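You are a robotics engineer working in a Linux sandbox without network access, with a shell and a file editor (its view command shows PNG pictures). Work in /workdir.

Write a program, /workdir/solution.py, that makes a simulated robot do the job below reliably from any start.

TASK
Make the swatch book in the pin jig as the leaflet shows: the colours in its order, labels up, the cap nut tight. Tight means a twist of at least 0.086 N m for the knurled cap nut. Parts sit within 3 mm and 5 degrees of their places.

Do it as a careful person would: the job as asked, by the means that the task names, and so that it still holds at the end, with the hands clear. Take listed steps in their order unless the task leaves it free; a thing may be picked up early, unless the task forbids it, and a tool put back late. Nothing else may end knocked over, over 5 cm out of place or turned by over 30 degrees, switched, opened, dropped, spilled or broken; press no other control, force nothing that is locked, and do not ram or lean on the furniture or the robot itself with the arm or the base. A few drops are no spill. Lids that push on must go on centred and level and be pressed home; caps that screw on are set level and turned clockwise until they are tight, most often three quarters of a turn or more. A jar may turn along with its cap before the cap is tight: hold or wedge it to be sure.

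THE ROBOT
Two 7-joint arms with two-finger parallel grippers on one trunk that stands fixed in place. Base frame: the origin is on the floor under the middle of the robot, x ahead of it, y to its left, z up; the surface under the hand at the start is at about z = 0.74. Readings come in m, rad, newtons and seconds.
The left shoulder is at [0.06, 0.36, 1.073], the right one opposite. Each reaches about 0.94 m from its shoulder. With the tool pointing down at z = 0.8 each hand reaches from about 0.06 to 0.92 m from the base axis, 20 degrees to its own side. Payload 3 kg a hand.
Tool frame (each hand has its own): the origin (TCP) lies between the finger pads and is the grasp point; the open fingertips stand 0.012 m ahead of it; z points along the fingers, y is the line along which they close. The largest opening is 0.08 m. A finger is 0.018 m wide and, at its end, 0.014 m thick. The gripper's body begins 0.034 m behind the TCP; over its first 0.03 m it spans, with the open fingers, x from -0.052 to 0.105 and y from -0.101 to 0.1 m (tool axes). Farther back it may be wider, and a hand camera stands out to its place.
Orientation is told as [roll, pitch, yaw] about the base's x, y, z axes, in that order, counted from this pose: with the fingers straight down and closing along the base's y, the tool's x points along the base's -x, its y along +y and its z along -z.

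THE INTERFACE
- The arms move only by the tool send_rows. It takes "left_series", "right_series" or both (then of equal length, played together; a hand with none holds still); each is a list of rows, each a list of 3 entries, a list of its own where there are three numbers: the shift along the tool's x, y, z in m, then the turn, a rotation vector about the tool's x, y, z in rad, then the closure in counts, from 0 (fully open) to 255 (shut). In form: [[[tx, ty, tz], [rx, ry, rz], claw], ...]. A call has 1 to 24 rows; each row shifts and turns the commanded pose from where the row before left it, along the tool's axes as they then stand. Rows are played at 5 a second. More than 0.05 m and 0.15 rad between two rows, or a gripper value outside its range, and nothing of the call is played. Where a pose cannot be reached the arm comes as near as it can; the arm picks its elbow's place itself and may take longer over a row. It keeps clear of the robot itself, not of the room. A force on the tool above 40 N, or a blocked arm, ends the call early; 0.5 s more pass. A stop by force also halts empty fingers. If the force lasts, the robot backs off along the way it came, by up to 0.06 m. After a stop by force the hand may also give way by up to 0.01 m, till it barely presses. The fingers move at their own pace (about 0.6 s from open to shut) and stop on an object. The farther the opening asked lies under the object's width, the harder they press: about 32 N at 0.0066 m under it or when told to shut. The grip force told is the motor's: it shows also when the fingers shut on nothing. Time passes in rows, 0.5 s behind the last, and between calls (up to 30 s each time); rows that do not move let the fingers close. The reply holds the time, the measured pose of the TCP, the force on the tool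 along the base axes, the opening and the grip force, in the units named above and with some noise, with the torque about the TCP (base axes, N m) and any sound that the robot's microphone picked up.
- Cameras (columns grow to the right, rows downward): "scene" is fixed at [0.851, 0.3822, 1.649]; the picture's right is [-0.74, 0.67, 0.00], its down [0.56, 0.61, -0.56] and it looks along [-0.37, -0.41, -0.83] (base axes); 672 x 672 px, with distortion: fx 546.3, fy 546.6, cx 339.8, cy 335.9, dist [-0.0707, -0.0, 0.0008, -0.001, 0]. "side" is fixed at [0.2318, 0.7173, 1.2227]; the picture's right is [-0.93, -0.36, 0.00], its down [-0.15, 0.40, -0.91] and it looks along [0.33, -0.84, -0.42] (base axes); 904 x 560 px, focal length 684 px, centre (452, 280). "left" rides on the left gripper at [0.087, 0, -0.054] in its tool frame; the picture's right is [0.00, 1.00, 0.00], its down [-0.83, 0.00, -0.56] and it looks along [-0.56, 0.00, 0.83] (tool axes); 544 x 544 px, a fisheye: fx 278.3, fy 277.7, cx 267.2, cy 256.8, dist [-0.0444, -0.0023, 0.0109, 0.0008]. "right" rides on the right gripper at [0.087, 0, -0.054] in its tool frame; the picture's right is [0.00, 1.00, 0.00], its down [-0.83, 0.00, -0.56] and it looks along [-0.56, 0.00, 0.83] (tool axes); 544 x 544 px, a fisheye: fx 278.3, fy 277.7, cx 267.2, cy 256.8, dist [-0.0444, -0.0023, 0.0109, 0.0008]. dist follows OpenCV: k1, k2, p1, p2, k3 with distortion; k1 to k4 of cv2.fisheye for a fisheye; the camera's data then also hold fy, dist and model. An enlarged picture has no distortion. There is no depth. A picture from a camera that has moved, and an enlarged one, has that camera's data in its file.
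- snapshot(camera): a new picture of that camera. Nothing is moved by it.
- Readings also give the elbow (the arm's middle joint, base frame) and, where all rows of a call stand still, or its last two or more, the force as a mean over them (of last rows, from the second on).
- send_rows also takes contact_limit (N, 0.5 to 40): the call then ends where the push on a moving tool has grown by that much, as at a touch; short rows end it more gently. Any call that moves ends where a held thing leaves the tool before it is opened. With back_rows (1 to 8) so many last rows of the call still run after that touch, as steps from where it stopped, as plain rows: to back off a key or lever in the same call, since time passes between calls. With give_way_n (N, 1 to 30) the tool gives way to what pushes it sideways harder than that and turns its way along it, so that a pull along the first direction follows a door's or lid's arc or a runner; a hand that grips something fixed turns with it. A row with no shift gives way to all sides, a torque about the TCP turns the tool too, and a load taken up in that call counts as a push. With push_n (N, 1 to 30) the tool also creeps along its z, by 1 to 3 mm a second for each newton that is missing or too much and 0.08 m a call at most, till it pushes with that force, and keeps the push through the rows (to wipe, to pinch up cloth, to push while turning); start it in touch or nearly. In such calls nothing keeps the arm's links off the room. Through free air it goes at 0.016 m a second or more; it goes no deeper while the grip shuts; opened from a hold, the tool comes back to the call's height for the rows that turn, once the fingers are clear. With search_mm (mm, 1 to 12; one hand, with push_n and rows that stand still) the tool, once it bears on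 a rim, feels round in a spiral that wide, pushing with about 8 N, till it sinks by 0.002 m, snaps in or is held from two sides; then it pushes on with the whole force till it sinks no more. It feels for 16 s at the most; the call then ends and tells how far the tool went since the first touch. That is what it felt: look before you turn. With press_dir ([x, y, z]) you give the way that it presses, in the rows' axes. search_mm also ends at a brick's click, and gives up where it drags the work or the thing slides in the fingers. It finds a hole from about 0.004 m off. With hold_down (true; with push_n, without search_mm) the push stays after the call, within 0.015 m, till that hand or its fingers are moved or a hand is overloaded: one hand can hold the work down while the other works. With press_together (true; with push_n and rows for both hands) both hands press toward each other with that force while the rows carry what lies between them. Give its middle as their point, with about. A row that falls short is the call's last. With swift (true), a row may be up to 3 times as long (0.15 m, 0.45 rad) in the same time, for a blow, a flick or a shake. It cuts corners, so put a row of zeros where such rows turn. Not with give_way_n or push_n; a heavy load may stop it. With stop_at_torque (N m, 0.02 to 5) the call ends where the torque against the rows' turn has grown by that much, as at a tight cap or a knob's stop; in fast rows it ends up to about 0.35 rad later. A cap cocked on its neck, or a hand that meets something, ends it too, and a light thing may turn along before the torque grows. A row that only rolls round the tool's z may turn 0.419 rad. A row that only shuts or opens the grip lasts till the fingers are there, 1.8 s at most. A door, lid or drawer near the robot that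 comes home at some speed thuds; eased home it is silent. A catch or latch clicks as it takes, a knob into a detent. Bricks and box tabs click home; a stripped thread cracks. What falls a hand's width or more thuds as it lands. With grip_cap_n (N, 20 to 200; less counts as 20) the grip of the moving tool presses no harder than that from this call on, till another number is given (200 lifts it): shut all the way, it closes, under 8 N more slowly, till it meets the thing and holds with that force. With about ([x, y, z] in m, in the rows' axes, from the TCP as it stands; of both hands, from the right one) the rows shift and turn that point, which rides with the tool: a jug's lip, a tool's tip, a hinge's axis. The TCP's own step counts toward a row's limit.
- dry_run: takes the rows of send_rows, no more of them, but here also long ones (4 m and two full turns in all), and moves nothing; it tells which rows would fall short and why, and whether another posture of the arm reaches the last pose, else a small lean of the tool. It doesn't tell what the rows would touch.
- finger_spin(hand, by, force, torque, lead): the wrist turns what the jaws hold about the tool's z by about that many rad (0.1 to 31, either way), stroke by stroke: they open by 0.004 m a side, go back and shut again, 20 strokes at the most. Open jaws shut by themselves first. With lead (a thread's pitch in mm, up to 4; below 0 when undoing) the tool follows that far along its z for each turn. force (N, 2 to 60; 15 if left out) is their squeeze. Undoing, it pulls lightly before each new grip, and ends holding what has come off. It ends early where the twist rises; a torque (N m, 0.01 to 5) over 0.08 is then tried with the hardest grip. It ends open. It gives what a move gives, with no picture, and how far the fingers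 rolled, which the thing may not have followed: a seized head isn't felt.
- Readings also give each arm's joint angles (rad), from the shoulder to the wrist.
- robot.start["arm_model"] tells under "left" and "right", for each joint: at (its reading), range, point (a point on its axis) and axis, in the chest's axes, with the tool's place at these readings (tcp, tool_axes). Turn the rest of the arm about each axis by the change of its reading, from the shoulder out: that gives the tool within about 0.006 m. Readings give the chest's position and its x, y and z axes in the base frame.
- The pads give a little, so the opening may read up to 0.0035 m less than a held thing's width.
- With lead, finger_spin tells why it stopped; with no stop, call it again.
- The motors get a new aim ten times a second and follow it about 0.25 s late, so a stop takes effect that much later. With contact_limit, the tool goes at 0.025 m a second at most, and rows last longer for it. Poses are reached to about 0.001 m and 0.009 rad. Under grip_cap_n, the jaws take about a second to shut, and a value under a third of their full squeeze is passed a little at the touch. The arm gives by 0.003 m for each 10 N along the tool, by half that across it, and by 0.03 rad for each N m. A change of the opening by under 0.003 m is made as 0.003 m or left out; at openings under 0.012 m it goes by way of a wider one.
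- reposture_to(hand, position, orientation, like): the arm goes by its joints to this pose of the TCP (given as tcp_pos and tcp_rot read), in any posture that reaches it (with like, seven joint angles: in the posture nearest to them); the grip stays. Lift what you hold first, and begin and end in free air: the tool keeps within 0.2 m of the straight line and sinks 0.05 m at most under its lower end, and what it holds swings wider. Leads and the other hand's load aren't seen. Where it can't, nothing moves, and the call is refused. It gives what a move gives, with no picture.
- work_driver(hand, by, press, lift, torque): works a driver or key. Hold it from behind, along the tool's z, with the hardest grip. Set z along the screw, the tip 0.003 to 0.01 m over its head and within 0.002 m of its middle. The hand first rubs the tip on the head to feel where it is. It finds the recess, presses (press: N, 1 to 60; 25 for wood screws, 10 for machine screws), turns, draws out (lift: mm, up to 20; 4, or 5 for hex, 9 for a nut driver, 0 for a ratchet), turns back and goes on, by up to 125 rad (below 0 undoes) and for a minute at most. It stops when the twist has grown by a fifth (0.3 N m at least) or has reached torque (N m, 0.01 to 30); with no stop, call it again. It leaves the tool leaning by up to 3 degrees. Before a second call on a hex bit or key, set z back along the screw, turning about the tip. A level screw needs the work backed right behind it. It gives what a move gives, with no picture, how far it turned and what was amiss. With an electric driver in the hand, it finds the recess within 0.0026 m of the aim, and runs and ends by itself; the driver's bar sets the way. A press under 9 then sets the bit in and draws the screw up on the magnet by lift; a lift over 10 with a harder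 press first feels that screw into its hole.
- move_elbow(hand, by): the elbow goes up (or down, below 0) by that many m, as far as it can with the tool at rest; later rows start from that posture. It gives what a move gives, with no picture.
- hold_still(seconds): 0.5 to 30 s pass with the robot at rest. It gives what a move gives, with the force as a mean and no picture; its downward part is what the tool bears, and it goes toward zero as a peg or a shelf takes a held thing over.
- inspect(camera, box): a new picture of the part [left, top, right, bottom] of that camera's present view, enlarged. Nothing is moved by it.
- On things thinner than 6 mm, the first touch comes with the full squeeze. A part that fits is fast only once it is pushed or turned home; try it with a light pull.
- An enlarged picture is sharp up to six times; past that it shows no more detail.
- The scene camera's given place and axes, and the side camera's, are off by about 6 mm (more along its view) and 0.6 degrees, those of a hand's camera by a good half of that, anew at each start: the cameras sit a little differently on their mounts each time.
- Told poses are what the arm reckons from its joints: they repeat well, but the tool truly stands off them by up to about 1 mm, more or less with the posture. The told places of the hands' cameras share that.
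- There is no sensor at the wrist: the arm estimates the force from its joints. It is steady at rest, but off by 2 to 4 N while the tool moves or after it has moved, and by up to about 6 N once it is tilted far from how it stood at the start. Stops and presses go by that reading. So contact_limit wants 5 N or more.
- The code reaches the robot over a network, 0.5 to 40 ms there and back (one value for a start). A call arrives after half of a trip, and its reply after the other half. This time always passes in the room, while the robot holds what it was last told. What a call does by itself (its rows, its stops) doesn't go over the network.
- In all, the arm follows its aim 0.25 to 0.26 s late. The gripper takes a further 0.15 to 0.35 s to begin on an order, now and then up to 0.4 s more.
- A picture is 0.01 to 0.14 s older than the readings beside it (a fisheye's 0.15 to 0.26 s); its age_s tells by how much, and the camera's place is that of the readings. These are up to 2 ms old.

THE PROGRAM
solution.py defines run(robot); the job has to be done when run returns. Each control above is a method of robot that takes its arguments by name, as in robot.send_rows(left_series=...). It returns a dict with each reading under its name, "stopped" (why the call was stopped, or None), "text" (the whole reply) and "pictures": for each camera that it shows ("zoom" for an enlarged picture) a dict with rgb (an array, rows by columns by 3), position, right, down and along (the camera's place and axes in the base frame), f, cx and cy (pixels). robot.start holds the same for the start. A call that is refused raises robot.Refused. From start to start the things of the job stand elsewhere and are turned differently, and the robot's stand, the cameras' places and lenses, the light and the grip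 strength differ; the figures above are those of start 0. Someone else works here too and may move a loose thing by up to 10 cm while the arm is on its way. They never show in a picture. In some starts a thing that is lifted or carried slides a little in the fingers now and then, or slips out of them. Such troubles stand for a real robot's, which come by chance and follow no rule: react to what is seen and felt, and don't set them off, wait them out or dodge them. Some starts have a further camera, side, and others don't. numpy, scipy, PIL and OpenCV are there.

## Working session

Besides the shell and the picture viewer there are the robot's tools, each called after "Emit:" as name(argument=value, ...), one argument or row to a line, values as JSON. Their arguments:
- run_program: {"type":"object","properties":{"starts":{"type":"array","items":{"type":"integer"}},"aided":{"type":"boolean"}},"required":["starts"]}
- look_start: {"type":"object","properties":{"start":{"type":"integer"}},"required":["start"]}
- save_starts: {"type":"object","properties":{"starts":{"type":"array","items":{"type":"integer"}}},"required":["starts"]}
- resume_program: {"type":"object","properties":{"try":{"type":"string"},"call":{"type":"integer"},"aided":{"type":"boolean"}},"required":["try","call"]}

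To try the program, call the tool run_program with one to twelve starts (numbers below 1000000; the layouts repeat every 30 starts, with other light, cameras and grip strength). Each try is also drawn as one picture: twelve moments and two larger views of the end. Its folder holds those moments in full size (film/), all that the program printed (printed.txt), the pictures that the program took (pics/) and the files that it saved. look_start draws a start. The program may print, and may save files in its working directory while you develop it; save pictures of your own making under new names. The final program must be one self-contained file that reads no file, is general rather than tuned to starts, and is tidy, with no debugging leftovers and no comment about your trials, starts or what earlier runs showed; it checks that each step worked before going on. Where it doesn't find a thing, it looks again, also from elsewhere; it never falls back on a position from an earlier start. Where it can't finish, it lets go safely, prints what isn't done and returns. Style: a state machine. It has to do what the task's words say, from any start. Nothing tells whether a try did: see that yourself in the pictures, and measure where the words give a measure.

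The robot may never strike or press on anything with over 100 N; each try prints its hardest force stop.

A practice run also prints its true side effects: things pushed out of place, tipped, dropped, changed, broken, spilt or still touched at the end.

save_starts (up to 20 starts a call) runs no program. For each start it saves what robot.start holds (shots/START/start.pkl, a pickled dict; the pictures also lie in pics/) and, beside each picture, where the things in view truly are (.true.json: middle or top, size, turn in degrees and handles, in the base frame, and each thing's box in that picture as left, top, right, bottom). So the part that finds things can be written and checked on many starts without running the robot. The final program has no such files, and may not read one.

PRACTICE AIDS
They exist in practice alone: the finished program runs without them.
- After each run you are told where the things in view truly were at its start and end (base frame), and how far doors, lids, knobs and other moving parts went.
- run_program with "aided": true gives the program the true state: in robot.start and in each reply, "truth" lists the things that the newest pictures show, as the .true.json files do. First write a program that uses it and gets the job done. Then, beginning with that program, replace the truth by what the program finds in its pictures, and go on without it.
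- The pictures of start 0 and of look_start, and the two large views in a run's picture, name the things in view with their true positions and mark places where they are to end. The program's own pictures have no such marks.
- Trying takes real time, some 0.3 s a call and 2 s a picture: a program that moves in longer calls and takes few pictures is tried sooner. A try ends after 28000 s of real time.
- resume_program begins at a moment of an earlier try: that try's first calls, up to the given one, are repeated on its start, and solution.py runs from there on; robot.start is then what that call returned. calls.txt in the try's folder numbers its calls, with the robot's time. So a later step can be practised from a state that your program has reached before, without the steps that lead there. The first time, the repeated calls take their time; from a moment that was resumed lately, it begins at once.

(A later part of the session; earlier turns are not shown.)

```bash
cd /workdir && ls -la && wc -l src/* && cat src/a_head.py src/b_view.py
```

```text
total 132
drwxr-xr-x 10 agent agent  4096 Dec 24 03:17 .
drwxr-xr-x 22 root  root   4096 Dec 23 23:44 ..
-rw-r--r--  1 agent agent   773 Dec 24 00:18 build.py
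drwxr-xr-x  2 agent agent  4096 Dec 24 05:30 dev
-rw-r--r--  1 agent agent   209 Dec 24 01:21 fs.sh
-rw-r--r--  1 agent agent   654 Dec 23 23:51 mont.py
drwxr-xr-x  2 agent agent  4096 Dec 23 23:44 pics
drwxr-xr-x 64 agent agent  4096 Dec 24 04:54 runs
drwxr-xr-x 32 agent agent  4096 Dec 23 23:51 shots
-rw-r--r--  1 agent agent 77026 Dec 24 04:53 solution.py
drwxr-xr-x  2 agent agent  4096 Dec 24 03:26 src
drwxr-xr-x  2 agent agent  4096 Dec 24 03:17 src_bak1
drwxr-xr-x  3 agent agent  4096 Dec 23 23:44 start0
-rw-r--r--  1 agent agent   768 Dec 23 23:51 tab.py
drwxr-xr-x  2 agent agent  4096 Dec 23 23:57 v
  136 src/a_head.py
  229 src/b_view.py
  225 src/c_find.py
  151 src/d_arms.py
  241 src/e_room.py
  470 src/f_job.py
 1452 total
"""Binds a swatch book: back cover into the pin jig, boards onto its post, cap nut tight.

Lengths are in m, angles in rad, poses are 4 x 4 matrices in the base frame.  A board's frame
lies in the middle of its upper face with x toward its hole (or post); the jig's frame lies in
the middle of its plate's upper face with x toward the post's end.
"""
import itertools
from contextlib import suppress
from dataclasses import dataclass
from functools import lru_cache, partial

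import cv2
import numpy as np
from scipy.optimize import linear_sum_assignment, linprog
from scipy.spatial.transform import Rotation

HANDS = ("left", "right")
SIDE = {"left": 1, "right": -1}
BENCH_Z, BENCH_FRONT = 0.74, -0.22
RACK_HEIGHT, RAIL_X, RAIL_WIDTH, RAIL_PER_BOARD = 0.014, 0.04, 0.011, 0.07
BOARD_LENGTH, BOARD_WIDTH, BOARD_THICKNESS = 0.125, 0.052, 0.0024
RACK_TOP = BENCH_Z + RACK_HEIGHT + BOARD_THICKNESS
HOLE_X, POST_HEIGHT, POST_RADIUS = 0.0485, 0.037, 0.003
PLATE_LENGTH, PLATE_WIDTH, PLATE_THICKNESS = 0.163, 0.095, 0.008
BED_HEIGHT = 0.010
COVER_REST = (0.062, 0.092, -0.145, 0.0, 0.006)     # length, width, x, y and top in the jig's frame
PIN_X, PIN_Y, END_PIN_X, TALL_PIN_HEIGHT, SHORT_PIN_HEIGHT = 0.0465, 0.0307, 0.067, 0.049, 0.015
NUT_RADIUS, NUT_HEIGHT = 0.009, 0.011
LEAFLET_HEIGHT, LEAFLET_WIDTH, LEAFLET_SLOPE = 0.297, 0.42, np.radians(60)

THREAD_PITCH, SNUG_TORQUE, TIGHT_TORQUES = 0.001, 0.07, (0.15, 0.13, 0.11)
FINGERTIP, GRIP_X, NUT_GRIP_HEIGHT, LOOK_HEIGHT = 0.012, 0.019, 0.0137, 0.07
LEANS = (0.0, -0.07, -0.14, -0.22)
NUT_LEANS = (0.0, -0.1, -0.2, -0.3, -0.38, 0.15, 0.3, 0.45)
LOOKOUTS = np.array([(-0.05, -0.27), (-0.05, 0.25), (-0.05, 0.0), (0.06, -0.22), (0.06, 0.18),
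                     (-0.13, -0.15), (-0.13, 0.15)])
MOST_SETBACKS, MOST_LOOKS = 5, 8

# Colours as (log brightness against the bench, log red/green, log green/blue).
WOOD = np.array([0.0, 0.18, 0.27])
PLATE_BLUE = np.array([0.0, -0.16, -0.12])
PAPER = np.array([0.50, 0.01, 0.03])
BRASS = np.array([-0.25, 0.24, 0.85])
BLACK = np.array([-0.45, 0.0, -0.01])
SWATCHES = {
    "grey": np.array([0.22, -0.01, -0.01]),
    "brown": np.array([-0.36, 0.30, 0.25]),
    "pink": np.array([0.32, 0.43, -0.16]),
    "purple": np.array([0.0, 0.39, -0.62]),
    "blue": np.array([0.0, -0.33, -0.51]),
    "teal": np.array([0.04, -0.87, -0.01]),
    "green": np.array([-0.26, -0.64, 0.72]),
    "yellow": np.array([0.30, 0.13, 1.18]),
    "orange": np.array([0.17, 0.55, 0.65]),
    "red": np.array([-0.21, 1.0, 0.03]),
    "white": np.array([0.73, 0.01, 0.05]),
}
BACK, TITLE, NUT = "back cover", "title cover", "cap nut"
COLOURS = {**SWATCHES, BACK: BLACK, TITLE: BLACK}


# ---------------------------------------------------------------- geometry

def pose_at(position=(0.0, 0.0, 0.0), yaw=0.0, pitch=0.0, roll=0.0):
    pose = np.eye(4)
    pose[:3, :3] = Rotation.from_euler("xyz", [roll, pitch, yaw]).as_matrix()
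    pose[:3, 3] = position
    return pose


def nudge(step):
    """The pose made of a shift and a rotation vector."""
    pose = np.eye(4)
    pose[:3, :3] = cv2.Rodrigues(np.array(step[3:], float))[0]
    pose[:3, 3] = step[:3]
    return pose


def shifted(pose, shift):
    moved = pose.copy()
    moved[:3, 3] += shift
    return moved


def raised(pose, height):
    return shifted(pose, (0.0, 0.0, height))


def at_height(pose, z):
    return raised(pose, z - pose[2, 3])


def inverse(pose):
    return np.linalg.inv(pose)


def transform(pose, points):
    return np.asarray(points, float) @ pose[:3, :3].T + pose[:3, 3]


def yaw_of(pose):
    return float(np.arctan2(pose[1, 0] - pose[0, 1], pose[0, 0] + pose[1, 1]))


def tilt_of(pose):
    return float(np.arccos(np.clip(pose[2, 2], -1.0, 1.0)))


def levelled(pose):
    return pose_at(pose[:3, 3], yaw_of(pose))


def turn_between(first, second):
    return Rotation.from_matrix(first[:3, :3].T @ second[:3, :3]).as_rotvec()


def distance(first, second):
    return float(np.linalg.norm(first[:3, 3] - second[:3, 3]))


def grid(xs, ys, z=0.0):
    x, y = np.meshgrid(xs, ys, indexing="ij")
    return np.stack([x, y, np.full_like(x, z)], axis=-1)


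def minimise(residuals, start, spreads, scale, rounds=4):
    """Robust Gauss-Newton fit; `spreads` tell how far each unknown is expected to stray from 0."""
    x = np.array(start, float)
    prior = np.diag(1.0 / np.square(spreads))
    for _ in range(rounds):
        misses = residuals(x)
        slopes = np.stack([(residuals(x + 1e-5 * e) - misses) / 1e-5 for e in np.eye(len(x))], 1)
        weighted = slopes.T / (1.0 + (misses / scale) ** 2) / scale ** 2
        x -= np.linalg.solve(weighted @ slopes + prior, weighted @ misses + prior @ x)
    return x


# ---------------------------------------------------------------- pictures

def log_colour(rgb):
    logs = np.log(rgb + 12.0)
    red, green, blue = logs[..., 0], logs[..., 1], logs[..., 2]
    return np.stack([logs.mean(-1), red - green, green - blue], axis=-1)


def colour_gap(seen, colour, shade=0.45):
    """How unlike two colours are (1 is a usual spread); hue counts most, brightness least."""
    strength = np.hypot(colour[1], colour[2])
    along = colour[1:] / strength if strength > 1e-6 else np.array([1.0, 0.0])
    gap = seen - colour
    fading = (gap[..., 1] * along[0] + gap[..., 2] * along[1]) / (0.05 + 0.2 * strength)
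    hue = (gap[..., 2] * along[0] - gap[..., 1] * along[1]) / (0.045 + 0.06 * strength ** 2)
    return np.sqrt(fading ** 2 + hue ** 2 + (gap[..., 0] / shade) ** 2)


def likeness(seen, colour, shade=0.45):
    """From 0 to 1: near this colour, and nearer to it than to the bench's wood."""
    gap = colour_gap(seen, colour, shade)
    lead = colour_gap(seen, WOOD, 1.0) - colour_gap(seen, colour, 1.0)
    return np.clip(0.5 + lead, 0.0, 1.0) / (1.0 + (gap / 1.7) ** 4)


def look_up(image, pixels):
    flat = np.asarray(pixels, np.float32).reshape(-1, 2)
    rows = np.resize(flat, (-(-len(flat) // 512), 512, 2))
    values = cv2.remap(image, rows, None, cv2.INTER_LINEAR, borderMode=cv2.BORDER_CONSTANT)
    return values.reshape(-1, *image.shape[2:])[:len(flat)].reshape(
        *pixels.shape[:-1], *image.shape[2:])


def camera_pose(picture):
    pose = pose_at(picture["position"])
    axes = np.column_stack([picture["right"], picture["down"], picture["along"]])
    pose[:3, :3] = Rotation.from_matrix(axes).as_matrix()
    return pose


class View:
    """A picture from a hand's camera, with its colours balanced on the bench's wood."""

    def __init__(self, picture, hand_pose, opening, mount, balance=None):
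        self.picture = picture
        self.hand_pose = hand_pose
        self.pose = hand_pose @ mount
        self.rgb = cv2.GaussianBlur(np.asarray(picture["rgb"], np.float32), (0, 0), 0.7)
        self.open = self._open_part(opening)
        self.colour = log_colour(self.rgb)
        self.balance = self._bench_balance() if balance is None else balance
        self.colour -= self.balance.astype(np.float32)

    def project(self, points, pose=None):
        pose = self.pose if pose is None else pose
        local = (np.asarray(points, float) - pose[:3, 3]) @ pose[:3, :3]
        radius = np.hypot(local[..., 0], local[..., 1]) + 1e-12
        angle = np.minimum(np.arctan2(radius, local[..., 2]), 1.5)
        lens = self.picture
        bent = angle * np.polyval([*lens["dist"][::-1], 1.0], angle ** 2) / radius
        return np.stack([lens["f"] * local[..., 0] * bent + lens["cx"],
                         lens["fy"] * local[..., 1] * bent + lens["cy"]], axis=-1)

    def sample(self, points):
        """The colours at these points, and which of the points are in view."""
        pixels = self.project(points)
        return look_up(self.colour, pixels), look_up(self.open, pixels) > 0.99

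    def median(self, points):
        colours, seen = self.sample(points)
        return np.median(colours[seen], axis=0) if seen.mean() > 0.3 else None

    def _open_part(self, opening):
        """The pixels that show neither the lens's rim nor the hand itself."""
        mask = np.zeros(self.rgb.shape[:2], np.uint8)
        lens = self.picture
        cv2.circle(mask, (round(lens["cx"]), round(lens["cy"])), round(1.02 * lens["f"]), 1, -1)
        rim = self.project(transform(self.hand_pose, grid([0.0], np.linspace(-0.2, 0.2, 41), 0.035)[0]))
        cv2.fillPoly(mask, [np.int32([*rim, (rim[-1, 0], 9999), (rim[0, 0], 9999)])], 0)
        for side in (-1, 1):
            finger = [(x, side * (opening / 2 + out), z) for x in (-0.01, 0.01)
                      for out, z in ((0, -0.013), (0.016, -0.013), (0, 0.012), (0.03, 0.04), (0.01, 0.04))]
            hull = cv2.convexHull(np.int32(self.project(transform(self.hand_pose, finger))))
            cv2.fillConvexPoly(mask, hull, 0)
        mask = cv2.erode(mask, np.ones((9, 9)), borderType=cv2.BORDER_CONSTANT, borderValue=0)
        return mask.astype(np.float32)

    def _bench_balance(self):
        x, y = self.pose[:2, 3]
        colours, seen = self.sample(grid(x + np.arange(0.0, 0.35, 0.004),
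                                         y + np.arange(-0.25, 0.25, 0.004), BENCH_Z))
        colours, wood = colours[seen], WOOD
        for width in (0.2, 0.15, 0.1, 0.1):
            wood = np.median(colours[np.hypot(*(colours - wood)[:, 1:].T) < width], axis=0)
        return wood - WOOD


class Outline:
    """Points and outward normals round the upper face of a flat thing, and points within it."""

    def __init__(self, length, width, thickness, corner, pitch, inset):
        self.length, self.width, self.thickness = length, width, thickness
        points, normals = [], []
        for normal in np.array([(1.0, 0, 0), (-1.0, 0, 0), (0, 1.0, 0), (0, -1.0, 0)]):
            out, span = (length, width) if normal[0] else (width, length)
            reach = span / 2 - corner
            for along in np.linspace(-reach, reach, round(2 * reach / pitch) + 1):
                points.append(normal * out / 2 + np.cross((0, 0, 1), normal) * along)
                normals.append(normal)
        self.points, self.normals = np.array(points), np.array(normals)
        self.within = self.points - inset * self.normals

    def silhouette(self, view, pose):
        """The outline's points as the camera sees them, their pixels and their normals there."""
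        camera = transform(inverse(pose), view.pose[:3, 3])
        side_seen = np.sum((camera - self.points) * self.normals, axis=1) > 0
        points = self.points - np.outer(side_seen, (0, 0, self.thickness))
        pixels = view.project(transform(pose, points))
        tangents = view.project(transform(pose, points + 1e-4 * np.cross((0, 0, 1), self.normals))) - pixels
        tangents /= np.linalg.norm(tangents, axis=1, keepdims=True) + 1e-12
        return points, pixels, np.stack([-tangents[:, 1], tangents[:, 0]], axis=1)


BOARD = Outline(BOARD_LENGTH, BOARD_WIDTH, BOARD_THICKNESS, 0.005, 0.0025, 0.003)
PLATE = Outline(PLATE_LENGTH, PLATE_WIDTH, PLATE_THICKNESS, 0.003, 0.003, 0.005)
LEAFLET = Outline(LEAFLET_HEIGHT, LEAFLET_WIDTH, 0.0, 0.01, 0.01, 0.006)


@dataclass
class Edges:
    """Where a picture shows the points of an outline."""
    view: View
    points: np.ndarray
    pixels: np.ndarray
    normals: np.ndarray
    sides: np.ndarray
    in_view: int

    def misses(self, pose, camera=None):
        placed = self.view.project(transform(pose, self.points), camera)
        return np.sum((placed - self.pixels) * self.normals, axis=1)


@dataclass
class Fit:
    """A fitted pose, the share of its outline that the picture bears out, and its colour."""
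    pose: np.ndarray
    support: float
    colour: np.ndarray


def trace_edges(view, outline, pose, colour, reach):
    """Searches across the outline, `reach` pixels each way, for where the colour ends."""
    points, pixels, normals = outline.silhouette(view, pose)
    steps = np.arange(-reach - 4.0, reach + 5.0)
    lines = pixels[:, None] + steps[None, :, None] * normals[:, None]
    tangents = np.stack([normals[:, 1], -normals[:, 0]], axis=1)[:, None]
    rgb = np.mean([look_up(view.rgb, lines + k * tangents) for k in (-2, -1, 0, 1, 2)], axis=0)
    seen = log_colour(rgb) - view.balance
    member = likeness(seen, colour)
    inner = (member[:, 1:-7] + member[:, 2:-6]) / 2
    outer = (member[:, 6:-2] + member[:, 7:-1]) / 2
    slope = np.linalg.norm(np.gradient(rgb, axis=1), axis=2)
    change = np.linalg.norm((seen[:, 5:-3] - seen[:, 3:-5]) * (0.6, 1.0, 1.0), axis=2)
    score = (inner - 0.85 * outer) * np.sqrt(change)
    best = np.argmax(score * (1.0 - 0.3 * (steps[4:-4] / reach) ** 2), axis=1)
    rows = np.arange(len(best))
    peak = best + 3 + np.argmax([slope[rows, best + 3 + k] for k in range(3)], axis=0)
    before, top, after = (slope[rows, peak + k] for k in (-1, 0, 1))
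    fraction = np.clip((after - before) / np.maximum(2 * (2 * top - before - after), 1e-6), -0.7, 0.7)
    found = pixels + (steps[peak] + fraction)[:, None] * normals
    in_view = look_up(view.open, pixels) > 0.99
    good = in_view & (score[rows, best] > 0.04) & (change[rows, best] > 0.05)
    # Where a side face shows, it is uncertain which of its two edges was found.
    side_face = np.linalg.norm(pixels - view.project(transform(pose, outline.points)), axis=1)
    normals = normals / (1.0 + side_face[:, None])
    return Edges(view, points[good], found[good], normals[good], outline.normals[good], int(in_view.sum()))


def fit_outline(view, outline, guess, colour, spreads, reaches=(12, 8, 4, 3), pivot=None):
    """Moves the guess until the outline lies on the picture's edges.

    A thing that turns about a known pivot need not show its ends as well as its sides.
    """
    frame = guess if pivot is None else pivot
    step, pose, offset = np.zeros(6), guess, inverse(frame) @ guess
    for reach in reaches:
        colours, seen = view.sample(transform(pose, outline.within))
        alike = seen & (colour_gap(colours, colour) < 2.5)
        if alike.sum() >= 10:
            colour = np.median(colours[alike], axis=0)
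        edges = trace_edges(view, outline, pose, colour, reach)
        if len(edges.points) < 12:
            return Fit(pose, 0.0, colour)
        step = minimise(lambda x: edges.misses(frame @ nudge(x) @ offset), step, spreads, reach / 5)
        pose = frame @ nudge(step) @ offset
    close = np.abs(edges.misses(pose)) < 1.0
    pinned = pivot is not None or np.abs(edges.sides[close, :2]).sum(axis=0).min() >= 6
    support = close.sum() / max(edges.in_view, 0.6 * len(outline.points))
    return Fit(pose, float(support * pinned), colour)


def match_rectangles(view, outline, member, z, centre, extent, count, cell=0.002):
    """The level poses at which a rectangle best covers what `member` picks out of the colours."""
    size = 2 * round(extent / cell) + 1
    offsets = (np.arange(size) - size // 2) * cell
    colours, seen = view.sample(grid(centre[0] + offsets, centre[1] + offsets, z))
    picked = np.where(seen, member(colours), 0.0).astype(np.float32)
    inner = np.array([round(side / cell) // 2 * 2 - 1 for side in (outline.width, outline.length)])
    outer = inner + 10
    best, best_yaw = np.full((size, size), -1.0), np.zeros((size, size))
    for degrees in range(-90, 90, 4):
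        turn = cv2.getRotationMatrix2D((size // 2, size // 2), -degrees, 1.0)
        upright = cv2.warpAffine(picked, turn, (size, size))
        inside = cv2.blur(upright, tuple(inner.tolist()))
        whole = cv2.blur(upright, tuple(outer.tolist()))
        ring = (whole * outer.prod() - inside * inner.prod()) / (outer.prod() - inner.prod())
        score = cv2.warpAffine(inside - ring, turn, (size, size),
                               flags=cv2.INTER_LINEAR | cv2.WARP_INVERSE_MAP)
        best_yaw[score > best] = np.radians(degrees)
        best = np.maximum(best, score)
    poses = []
    while len(poses) < count and best.max() > 0.2:
        i, j = np.unravel_index(np.argmax(best), best.shape)
        poses.append(pose_at((centre[0] + offsets[i], centre[1] + offsets[j], z), best_yaw[i, j]))
        cv2.circle(best, (int(j), int(i)), round(0.7 * outline.width / cell), -1.0, -1)
    return poses
```

```bash
cd /workdir && cat src/c_find.py
```

```text
# ---------------------------------------------------------------- finding things

def find_jig(view):
    """The jig's plate in a wide view; its post's end is taken to be the one away from the robot."""
    guesses = match_rectangles(view, PLATE, lambda seen: likeness(seen, PLATE_BLUE),
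                               BENCH_Z + PLATE_THICKNESS, view.hand_pose[:2, 3], 0.5, 3, 0.003)
    fits = [fit_outline(view, PLATE, guess, PLATE_BLUE, (0.02, 0.02, 0.003, 0.005, 0.005, 0.1), (8, 5, 3))
            for guess in guesses]
    return max((fit for fit in fits if fit.support > 0.6), key=lambda fit: fit.support, default=None)


def calibrate(views, jig):
    """The camera's true place in the hand and the jig's pose, from several views of its plate."""
    fits = [fit_outline(view, PLATE, jig, PLATE_BLUE, (0.02, 0.02, 0.01, 0.01, 0.01, 0.05), (30, 20, 10, 5, 3))
            for view in views]
    if min(fit.support for fit in fits) < 0.55:
        return None
    traces = [trace_edges(view, PLATE, fit.pose, fit.colour, 3) for view, fit in zip(views, fits)]

    def misses(x):
        return np.concatenate([edges.misses(jig @ nudge(x[6:]), edges.view.pose @ nudge(x[:6]))
                               for edges in traces])

    spreads = (0.004, 0.004, 0.008, 0.006, 0.006, 0.006, 0.03, 0.03, 0.0001, 0.0001, 0.0001, 0.1)
    x = minimise(misses, minimise(misses, np.zeros(12), spreads, 5.0), spreads, 1.0)
    if np.median(np.abs(misses(x))) > 1.0:
        return None
    return inverse(views[0].hand_pose) @ views[0].pose @ nudge(x[:6]), jig @ nudge(x[6:])


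def find_leaflet(view, jig):
    """The sheet that leans behind the jig; its x points up the page, its y to the page's left."""
    lean = pose_at(pitch=-LEAFLET_SLOPE) @ pose_at((LEAFLET_HEIGHT / 2, 0.0, 0.0))
    paper = (likeness(view.colour, PAPER) * view.open).astype(np.float32)
    inside = LEAFLET.within[::2]
    outside = (2 * LEAFLET.points - LEAFLET.within)[::2]
    feet = grid(jig[0, 3] + np.arange(0.1, 0.3, 0.006), jig[1, 3] + np.arange(-0.15, 0.15, 0.008), BENCH_Z)
    feet = feet.reshape(-1, 1, 3)
    guesses = []
    for yaw in np.radians(np.arange(-18, 19, 3)):
        turned = pose_at(yaw=yaw) @ lean
        score = np.mean(look_up(paper, view.project(feet + transform(turned, inside)))
                        - look_up(paper, view.project(feet + transform(turned, outside))), axis=1)
        guesses.append((score.max(), shifted(turned, feet[score.argmax(), 0])))
    guess = max(guesses, key=lambda scored: scored[0])[1]
    fit = fit_outline(view, LEAFLET, guess, PAPER, (0.01, 0.02, 0.01, 0.05, 0.03, 0.03), (8, 5, 3))
    return fit if fit.support > 0.6 else None


def read_order(view, leaflet):
    """The swatches in the order of the leaflet's steps, which stand six to a row from the third on."""
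    colours = []
    for step in range(2, 2 + len(SWATCHES)):
        row, column = divmod(step, 6)
        x, y = LEAFLET_HEIGHT * (0.272 - 0.29 * row), LEAFLET_WIDTH * (0.388 - 0.1595 * column)
        patch = grid(x + np.linspace(-0.002, 0.002, 3), y + np.linspace(-0.005, 0.005, 7))
        colours.append(view.median(transform(leaflet.pose, patch)))
    if any(colour is None for colour in colours):
        return None
    printed = np.array(colours) - leaflet.colour + SWATCHES["white"]
    gaps = np.stack([colour_gap(printed, colour, 0.3) for colour in SWATCHES.values()], axis=1)
    steps, swatches = linear_sum_assignment(gaps)
    return [list(SWATCHES)[index] for index in swatches] if gaps[steps, swatches].max() < 4.0 else None


def circle(radius, centre=(0.0, 0.0, 0.0), count=16):
    angles = np.arange(count) * 2 * np.pi / count
    return centre + radius * np.stack([np.cos(angles), np.sin(angles), np.zeros(count)], axis=1)


def brassiness(seen):
    """From 0 to 1: brass is much yellower than the bench, in light as in shade."""
    yellow = np.clip((seen[..., 2] - WOOD[2] - 0.12) / 0.2, 0.0, 1.0)
    return yellow * (np.abs(seen[..., 1] - BRASS[1]) < 0.2)


def post_evidence(view, pose):
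    """How much of a brass post stands where this pose of the back cover puts it."""
    axis = np.linspace((HOLE_X, 0.0, 0.008), (HOLE_X, 0.0, POST_HEIGHT), 12)
    colours, seen = view.sample(transform(pose, axis[:, None] + circle(0.002, count=6)))
    return float(np.mean(np.max(brassiness(colours) * seen, axis=1)))


def hole_evidence(view, pose, colour):
    """How clearly a spot unlike the board, ringed by the board's colour, lies at the hole's place."""
    centres = grid(HOLE_X + np.linspace(-0.002, 0.002, 5), np.linspace(-0.001, 0.001, 3)).reshape(-1, 1, 3)
    spot, seen = view.sample(transform(pose, circle(0.001, centres)))
    ring, _ = view.sample(transform(pose, circle(0.0075, centres)))
    rim = np.median(ring, axis=1, keepdims=True)
    contrast = np.linalg.norm(spot - rim, axis=2).mean(axis=1)
    unrest = np.linalg.norm(ring - rim, axis=2).max(axis=1)
    return float(np.max((contrast - unrest) * likeness(rim[:, 0], colour) * seen.all(axis=1)))


def label_contrast(view, pose):
    """How much brighter the label's corner is than the board at both sides of it, or None."""
    across = np.linspace(-0.018, -0.008, 11)
    label, seen = view.sample(transform(pose, grid(np.linspace(-0.055, -0.044, 12), across)))
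    beside = [view.median(transform(pose, grid([x], across))) for x in (-0.0595, -0.039)]
    if not seen.all() or any(colour is None for colour in beside):
        return None
    return np.percentile(label[..., 0], 70) - np.mean(beside, axis=0)[0]


def name_of(view, fit):
    """Which board this is; white in shade looks grey, but its label does not stand out."""
    around, seen = view.sample(transform(fit.pose, BOARD.points + 0.016 * BOARD.normals))
    wood = around[seen & (colour_gap(around, WOOD, 1.0) < 1.5), 0]
    colour = fit.colour - (np.percentile(wood, 75) if len(wood) > 10 else 0.0, 0.0, 0.0)
    fit.rel = colour#DEV
    name = min([*SWATCHES, TITLE], key=lambda name: colour_gap(colour, COLOURS[name]))
    contrast = label_contrast(view, fit.pose)
    if name in ("grey", "white") and contrast is not None:
        return "grey" if contrast > 0.27 else "white"
    return name


def fit_board(view, guess, colour):
    """The name and fit of a loose board, with x toward its hole or post; None if neither shows."""
    fit = fit_outline(view, BOARD, guess, colour, (0.01, 0.01, 0.008, 0.08, 0.08, 0.1), (10, 6, 4, 3))
    if fit.support < 0.4:
        return None, fit
    poses = (fit.pose, fit.pose @ pose_at(yaw=np.pi))
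    face, seen = view.sample(transform(fit.pose, grid(np.linspace(-0.03, 0.03, 13), np.linspace(-0.015, 0.015, 7))))
    plain_black = colour_gap(fit.colour, BLACK) < 2.5 and np.mean(seen & (colour_gap(face, fit.colour) > 2.5)) < 0.2
    posts = [post_evidence(view, pose) * plain_black for pose in poses]
    holes = [hole_evidence(view, pose, fit.colour) for pose in poses]
    fit.evidence = np.round(posts + holes, 2)#DEV
    if max(posts) > 0.4 and max(holes) < 0.25:
        fit.pose = poses[int(np.argmax(posts))]
        return BACK, fit
    fit.pose = poses[int(np.argmax(holes))]
    return (name_of(view, fit) if max(holes) > 0.08 else None), fit


def board_guesses(view, colour, centre, extent, fallen):
    """Poses at which a board of this colour may lie: level on a rack, or anyhow if it has fallen."""
    heights = (RACK_HEIGHT, 0.0, 0.033, 0.052) if fallen else (RACK_HEIGHT,)
    level = [guess for height in heights
             for guess in match_rectangles(view, BOARD, lambda seen: likeness(seen, colour),
                                           BENCH_Z + height + BOARD_THICKNESS, centre, extent, 3 if fallen else 6)]
    changes = [pose_at((along, 0.0, 0.0)) for along in (0.0, -0.014, 0.014)]
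    if fallen:
        changes += [pose_at(pitch=0.35), pose_at(pitch=-0.35), *(pose_at(roll=roll) for roll in (0.5, -0.5, 1.1, -1.1))]
    return [guess @ change for change in changes for guess in level]


def find_boards(view, names, centre, extent, fallen=False):
    """The best fit for each of the named parts that shows round this place."""
    found = {}
    for wanted in names:
        for guess in board_guesses(view, COLOURS[wanted], centre, extent, fallen):
            name, fit = fit_board(view, guess, COLOURS[wanted])
            if name in names and (name not in found or fit.support > found[name].support):
                found[name] = fit
            if wanted in found and found[wanted].support > 0.9:
                break
    return found


def fit_held_board(view, expected, colour):
    """The board between the fingers, which may have slid or tipped; None if it does not show."""
    best = None
    for slide, tip in itertools.product((0.0, -0.008, 0.008), (0.0, -0.15, 0.15, -0.3, 0.3)):
        pivot = view.hand_pose @ pose_at((slide, 0.0, 0.0), pitch=tip)
        fit = fit_outline(view, BOARD, pivot @ expected, colour, (0.002, 0.002, 0.004, 0.03, 0.1, 0.05),
                          (24, 14, 8, 4, 3), pivot)
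        if best is None or fit.support > best.support + 0.03:
            best = fit
        if best.support > 0.85:
            break
    return best if best.support > 0.55 else None


def held_nut_edges(view, held):
    """Where the nut between the fingers begins and ends, measured across the line of sight."""
    centre, across = transform(view.hand_pose @ held, (0.0, 0.0, NUT_HEIGHT / 2)), view.hand_pose[:3, 1]
    up = np.cross(centre - view.pose[:3, 3], across)
    offsets = np.arange(0.0, 0.015, 0.0002)
    edges = []
    for way in (-up, up):
        line = centre + np.outer(offsets, way / np.linalg.norm(way))
        band = line[:, None] + np.outer(np.linspace(-0.003, 0.003, 13), across)
        colours = log_colour(look_up(view.rgb, view.project(band)).mean(axis=1)) - view.balance
        edges.append(offsets[np.argmax(colours[:, 2] < 0.7 * np.median(colours[:35, 2]))])
    return np.array(edges)


def find_nuts(view, centre, extent, z):
    """Places round the centre where a lone brass spot of the nut's size shows, the clearest first."""
    offsets = np.arange(-extent, extent, 0.001)
    points = grid(centre[0] + offsets, centre[1] + offsets, z)
    colours, seen = view.sample(points)
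    brass = (brassiness(colours) * seen).astype(np.float32)
    radius = 0.001 * np.hypot(*np.mgrid[-20:21, -20:21])
    disc, ring = radius <= NUT_RADIUS, (radius > NUT_RADIUS + 0.005) & (radius <= 0.02)
    score = cv2.filter2D(brass, -1, disc / disc.sum() - 3.0 * ring / ring.sum())
    places = []
    while len(places) < 6 and score.max() > 0.35:
        peak = points[np.unravel_index(np.argmax(score), score.shape)]
        near = np.linalg.norm(points - peak, axis=2) < NUT_RADIUS + 0.006
        spot = near & (brass > 0.4)
        # Printed yellow is greener than brass.
        if colours[spot, 1].mean() > BRASS[1] / 2:
            places.append(points[spot].mean(axis=0))
        score[near] = 0.0
    return places


def bench_limits(view, jig, side, boards):
    """How far beside the jig (side 1: left, -1: right) other things stand, and the bench ends."""
    outward = np.arange(0.1, 0.6, 0.002)
    along = jig[0, 3] + np.arange(-0.19, 0.09, 0.002)
    colours, seen = view.sample(grid(along, jig[1, 3] + side * outward, BENCH_Z))
    gap = colour_gap(colours, WOOD, 1.0)
    end = max(outward[np.mean(seen & (gap < 1.5), axis=0) > 0.2], default=outward[-1])
    taken = max((np.max(side * (transform(fit.pose, BOARD.points)[:, 1] - jig[1, 3])) for fit in boards),
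                default=0.0)
    foreign = np.uint8(seen & (gap > 2.5) & (colours[..., 0] > -0.5) & (brassiness(colours) < 0.3))
    foreign = cv2.morphologyEx(foreign, cv2.MORPH_OPEN, np.ones((4, 4))).any(axis=0)
    standing = min(outward[foreign & (outward > taken + 0.04) & (outward < end - 0.04)], default=np.inf)
    # A thing that stands up shows a little farther out than it is.
    return standing - 0.02, end
```

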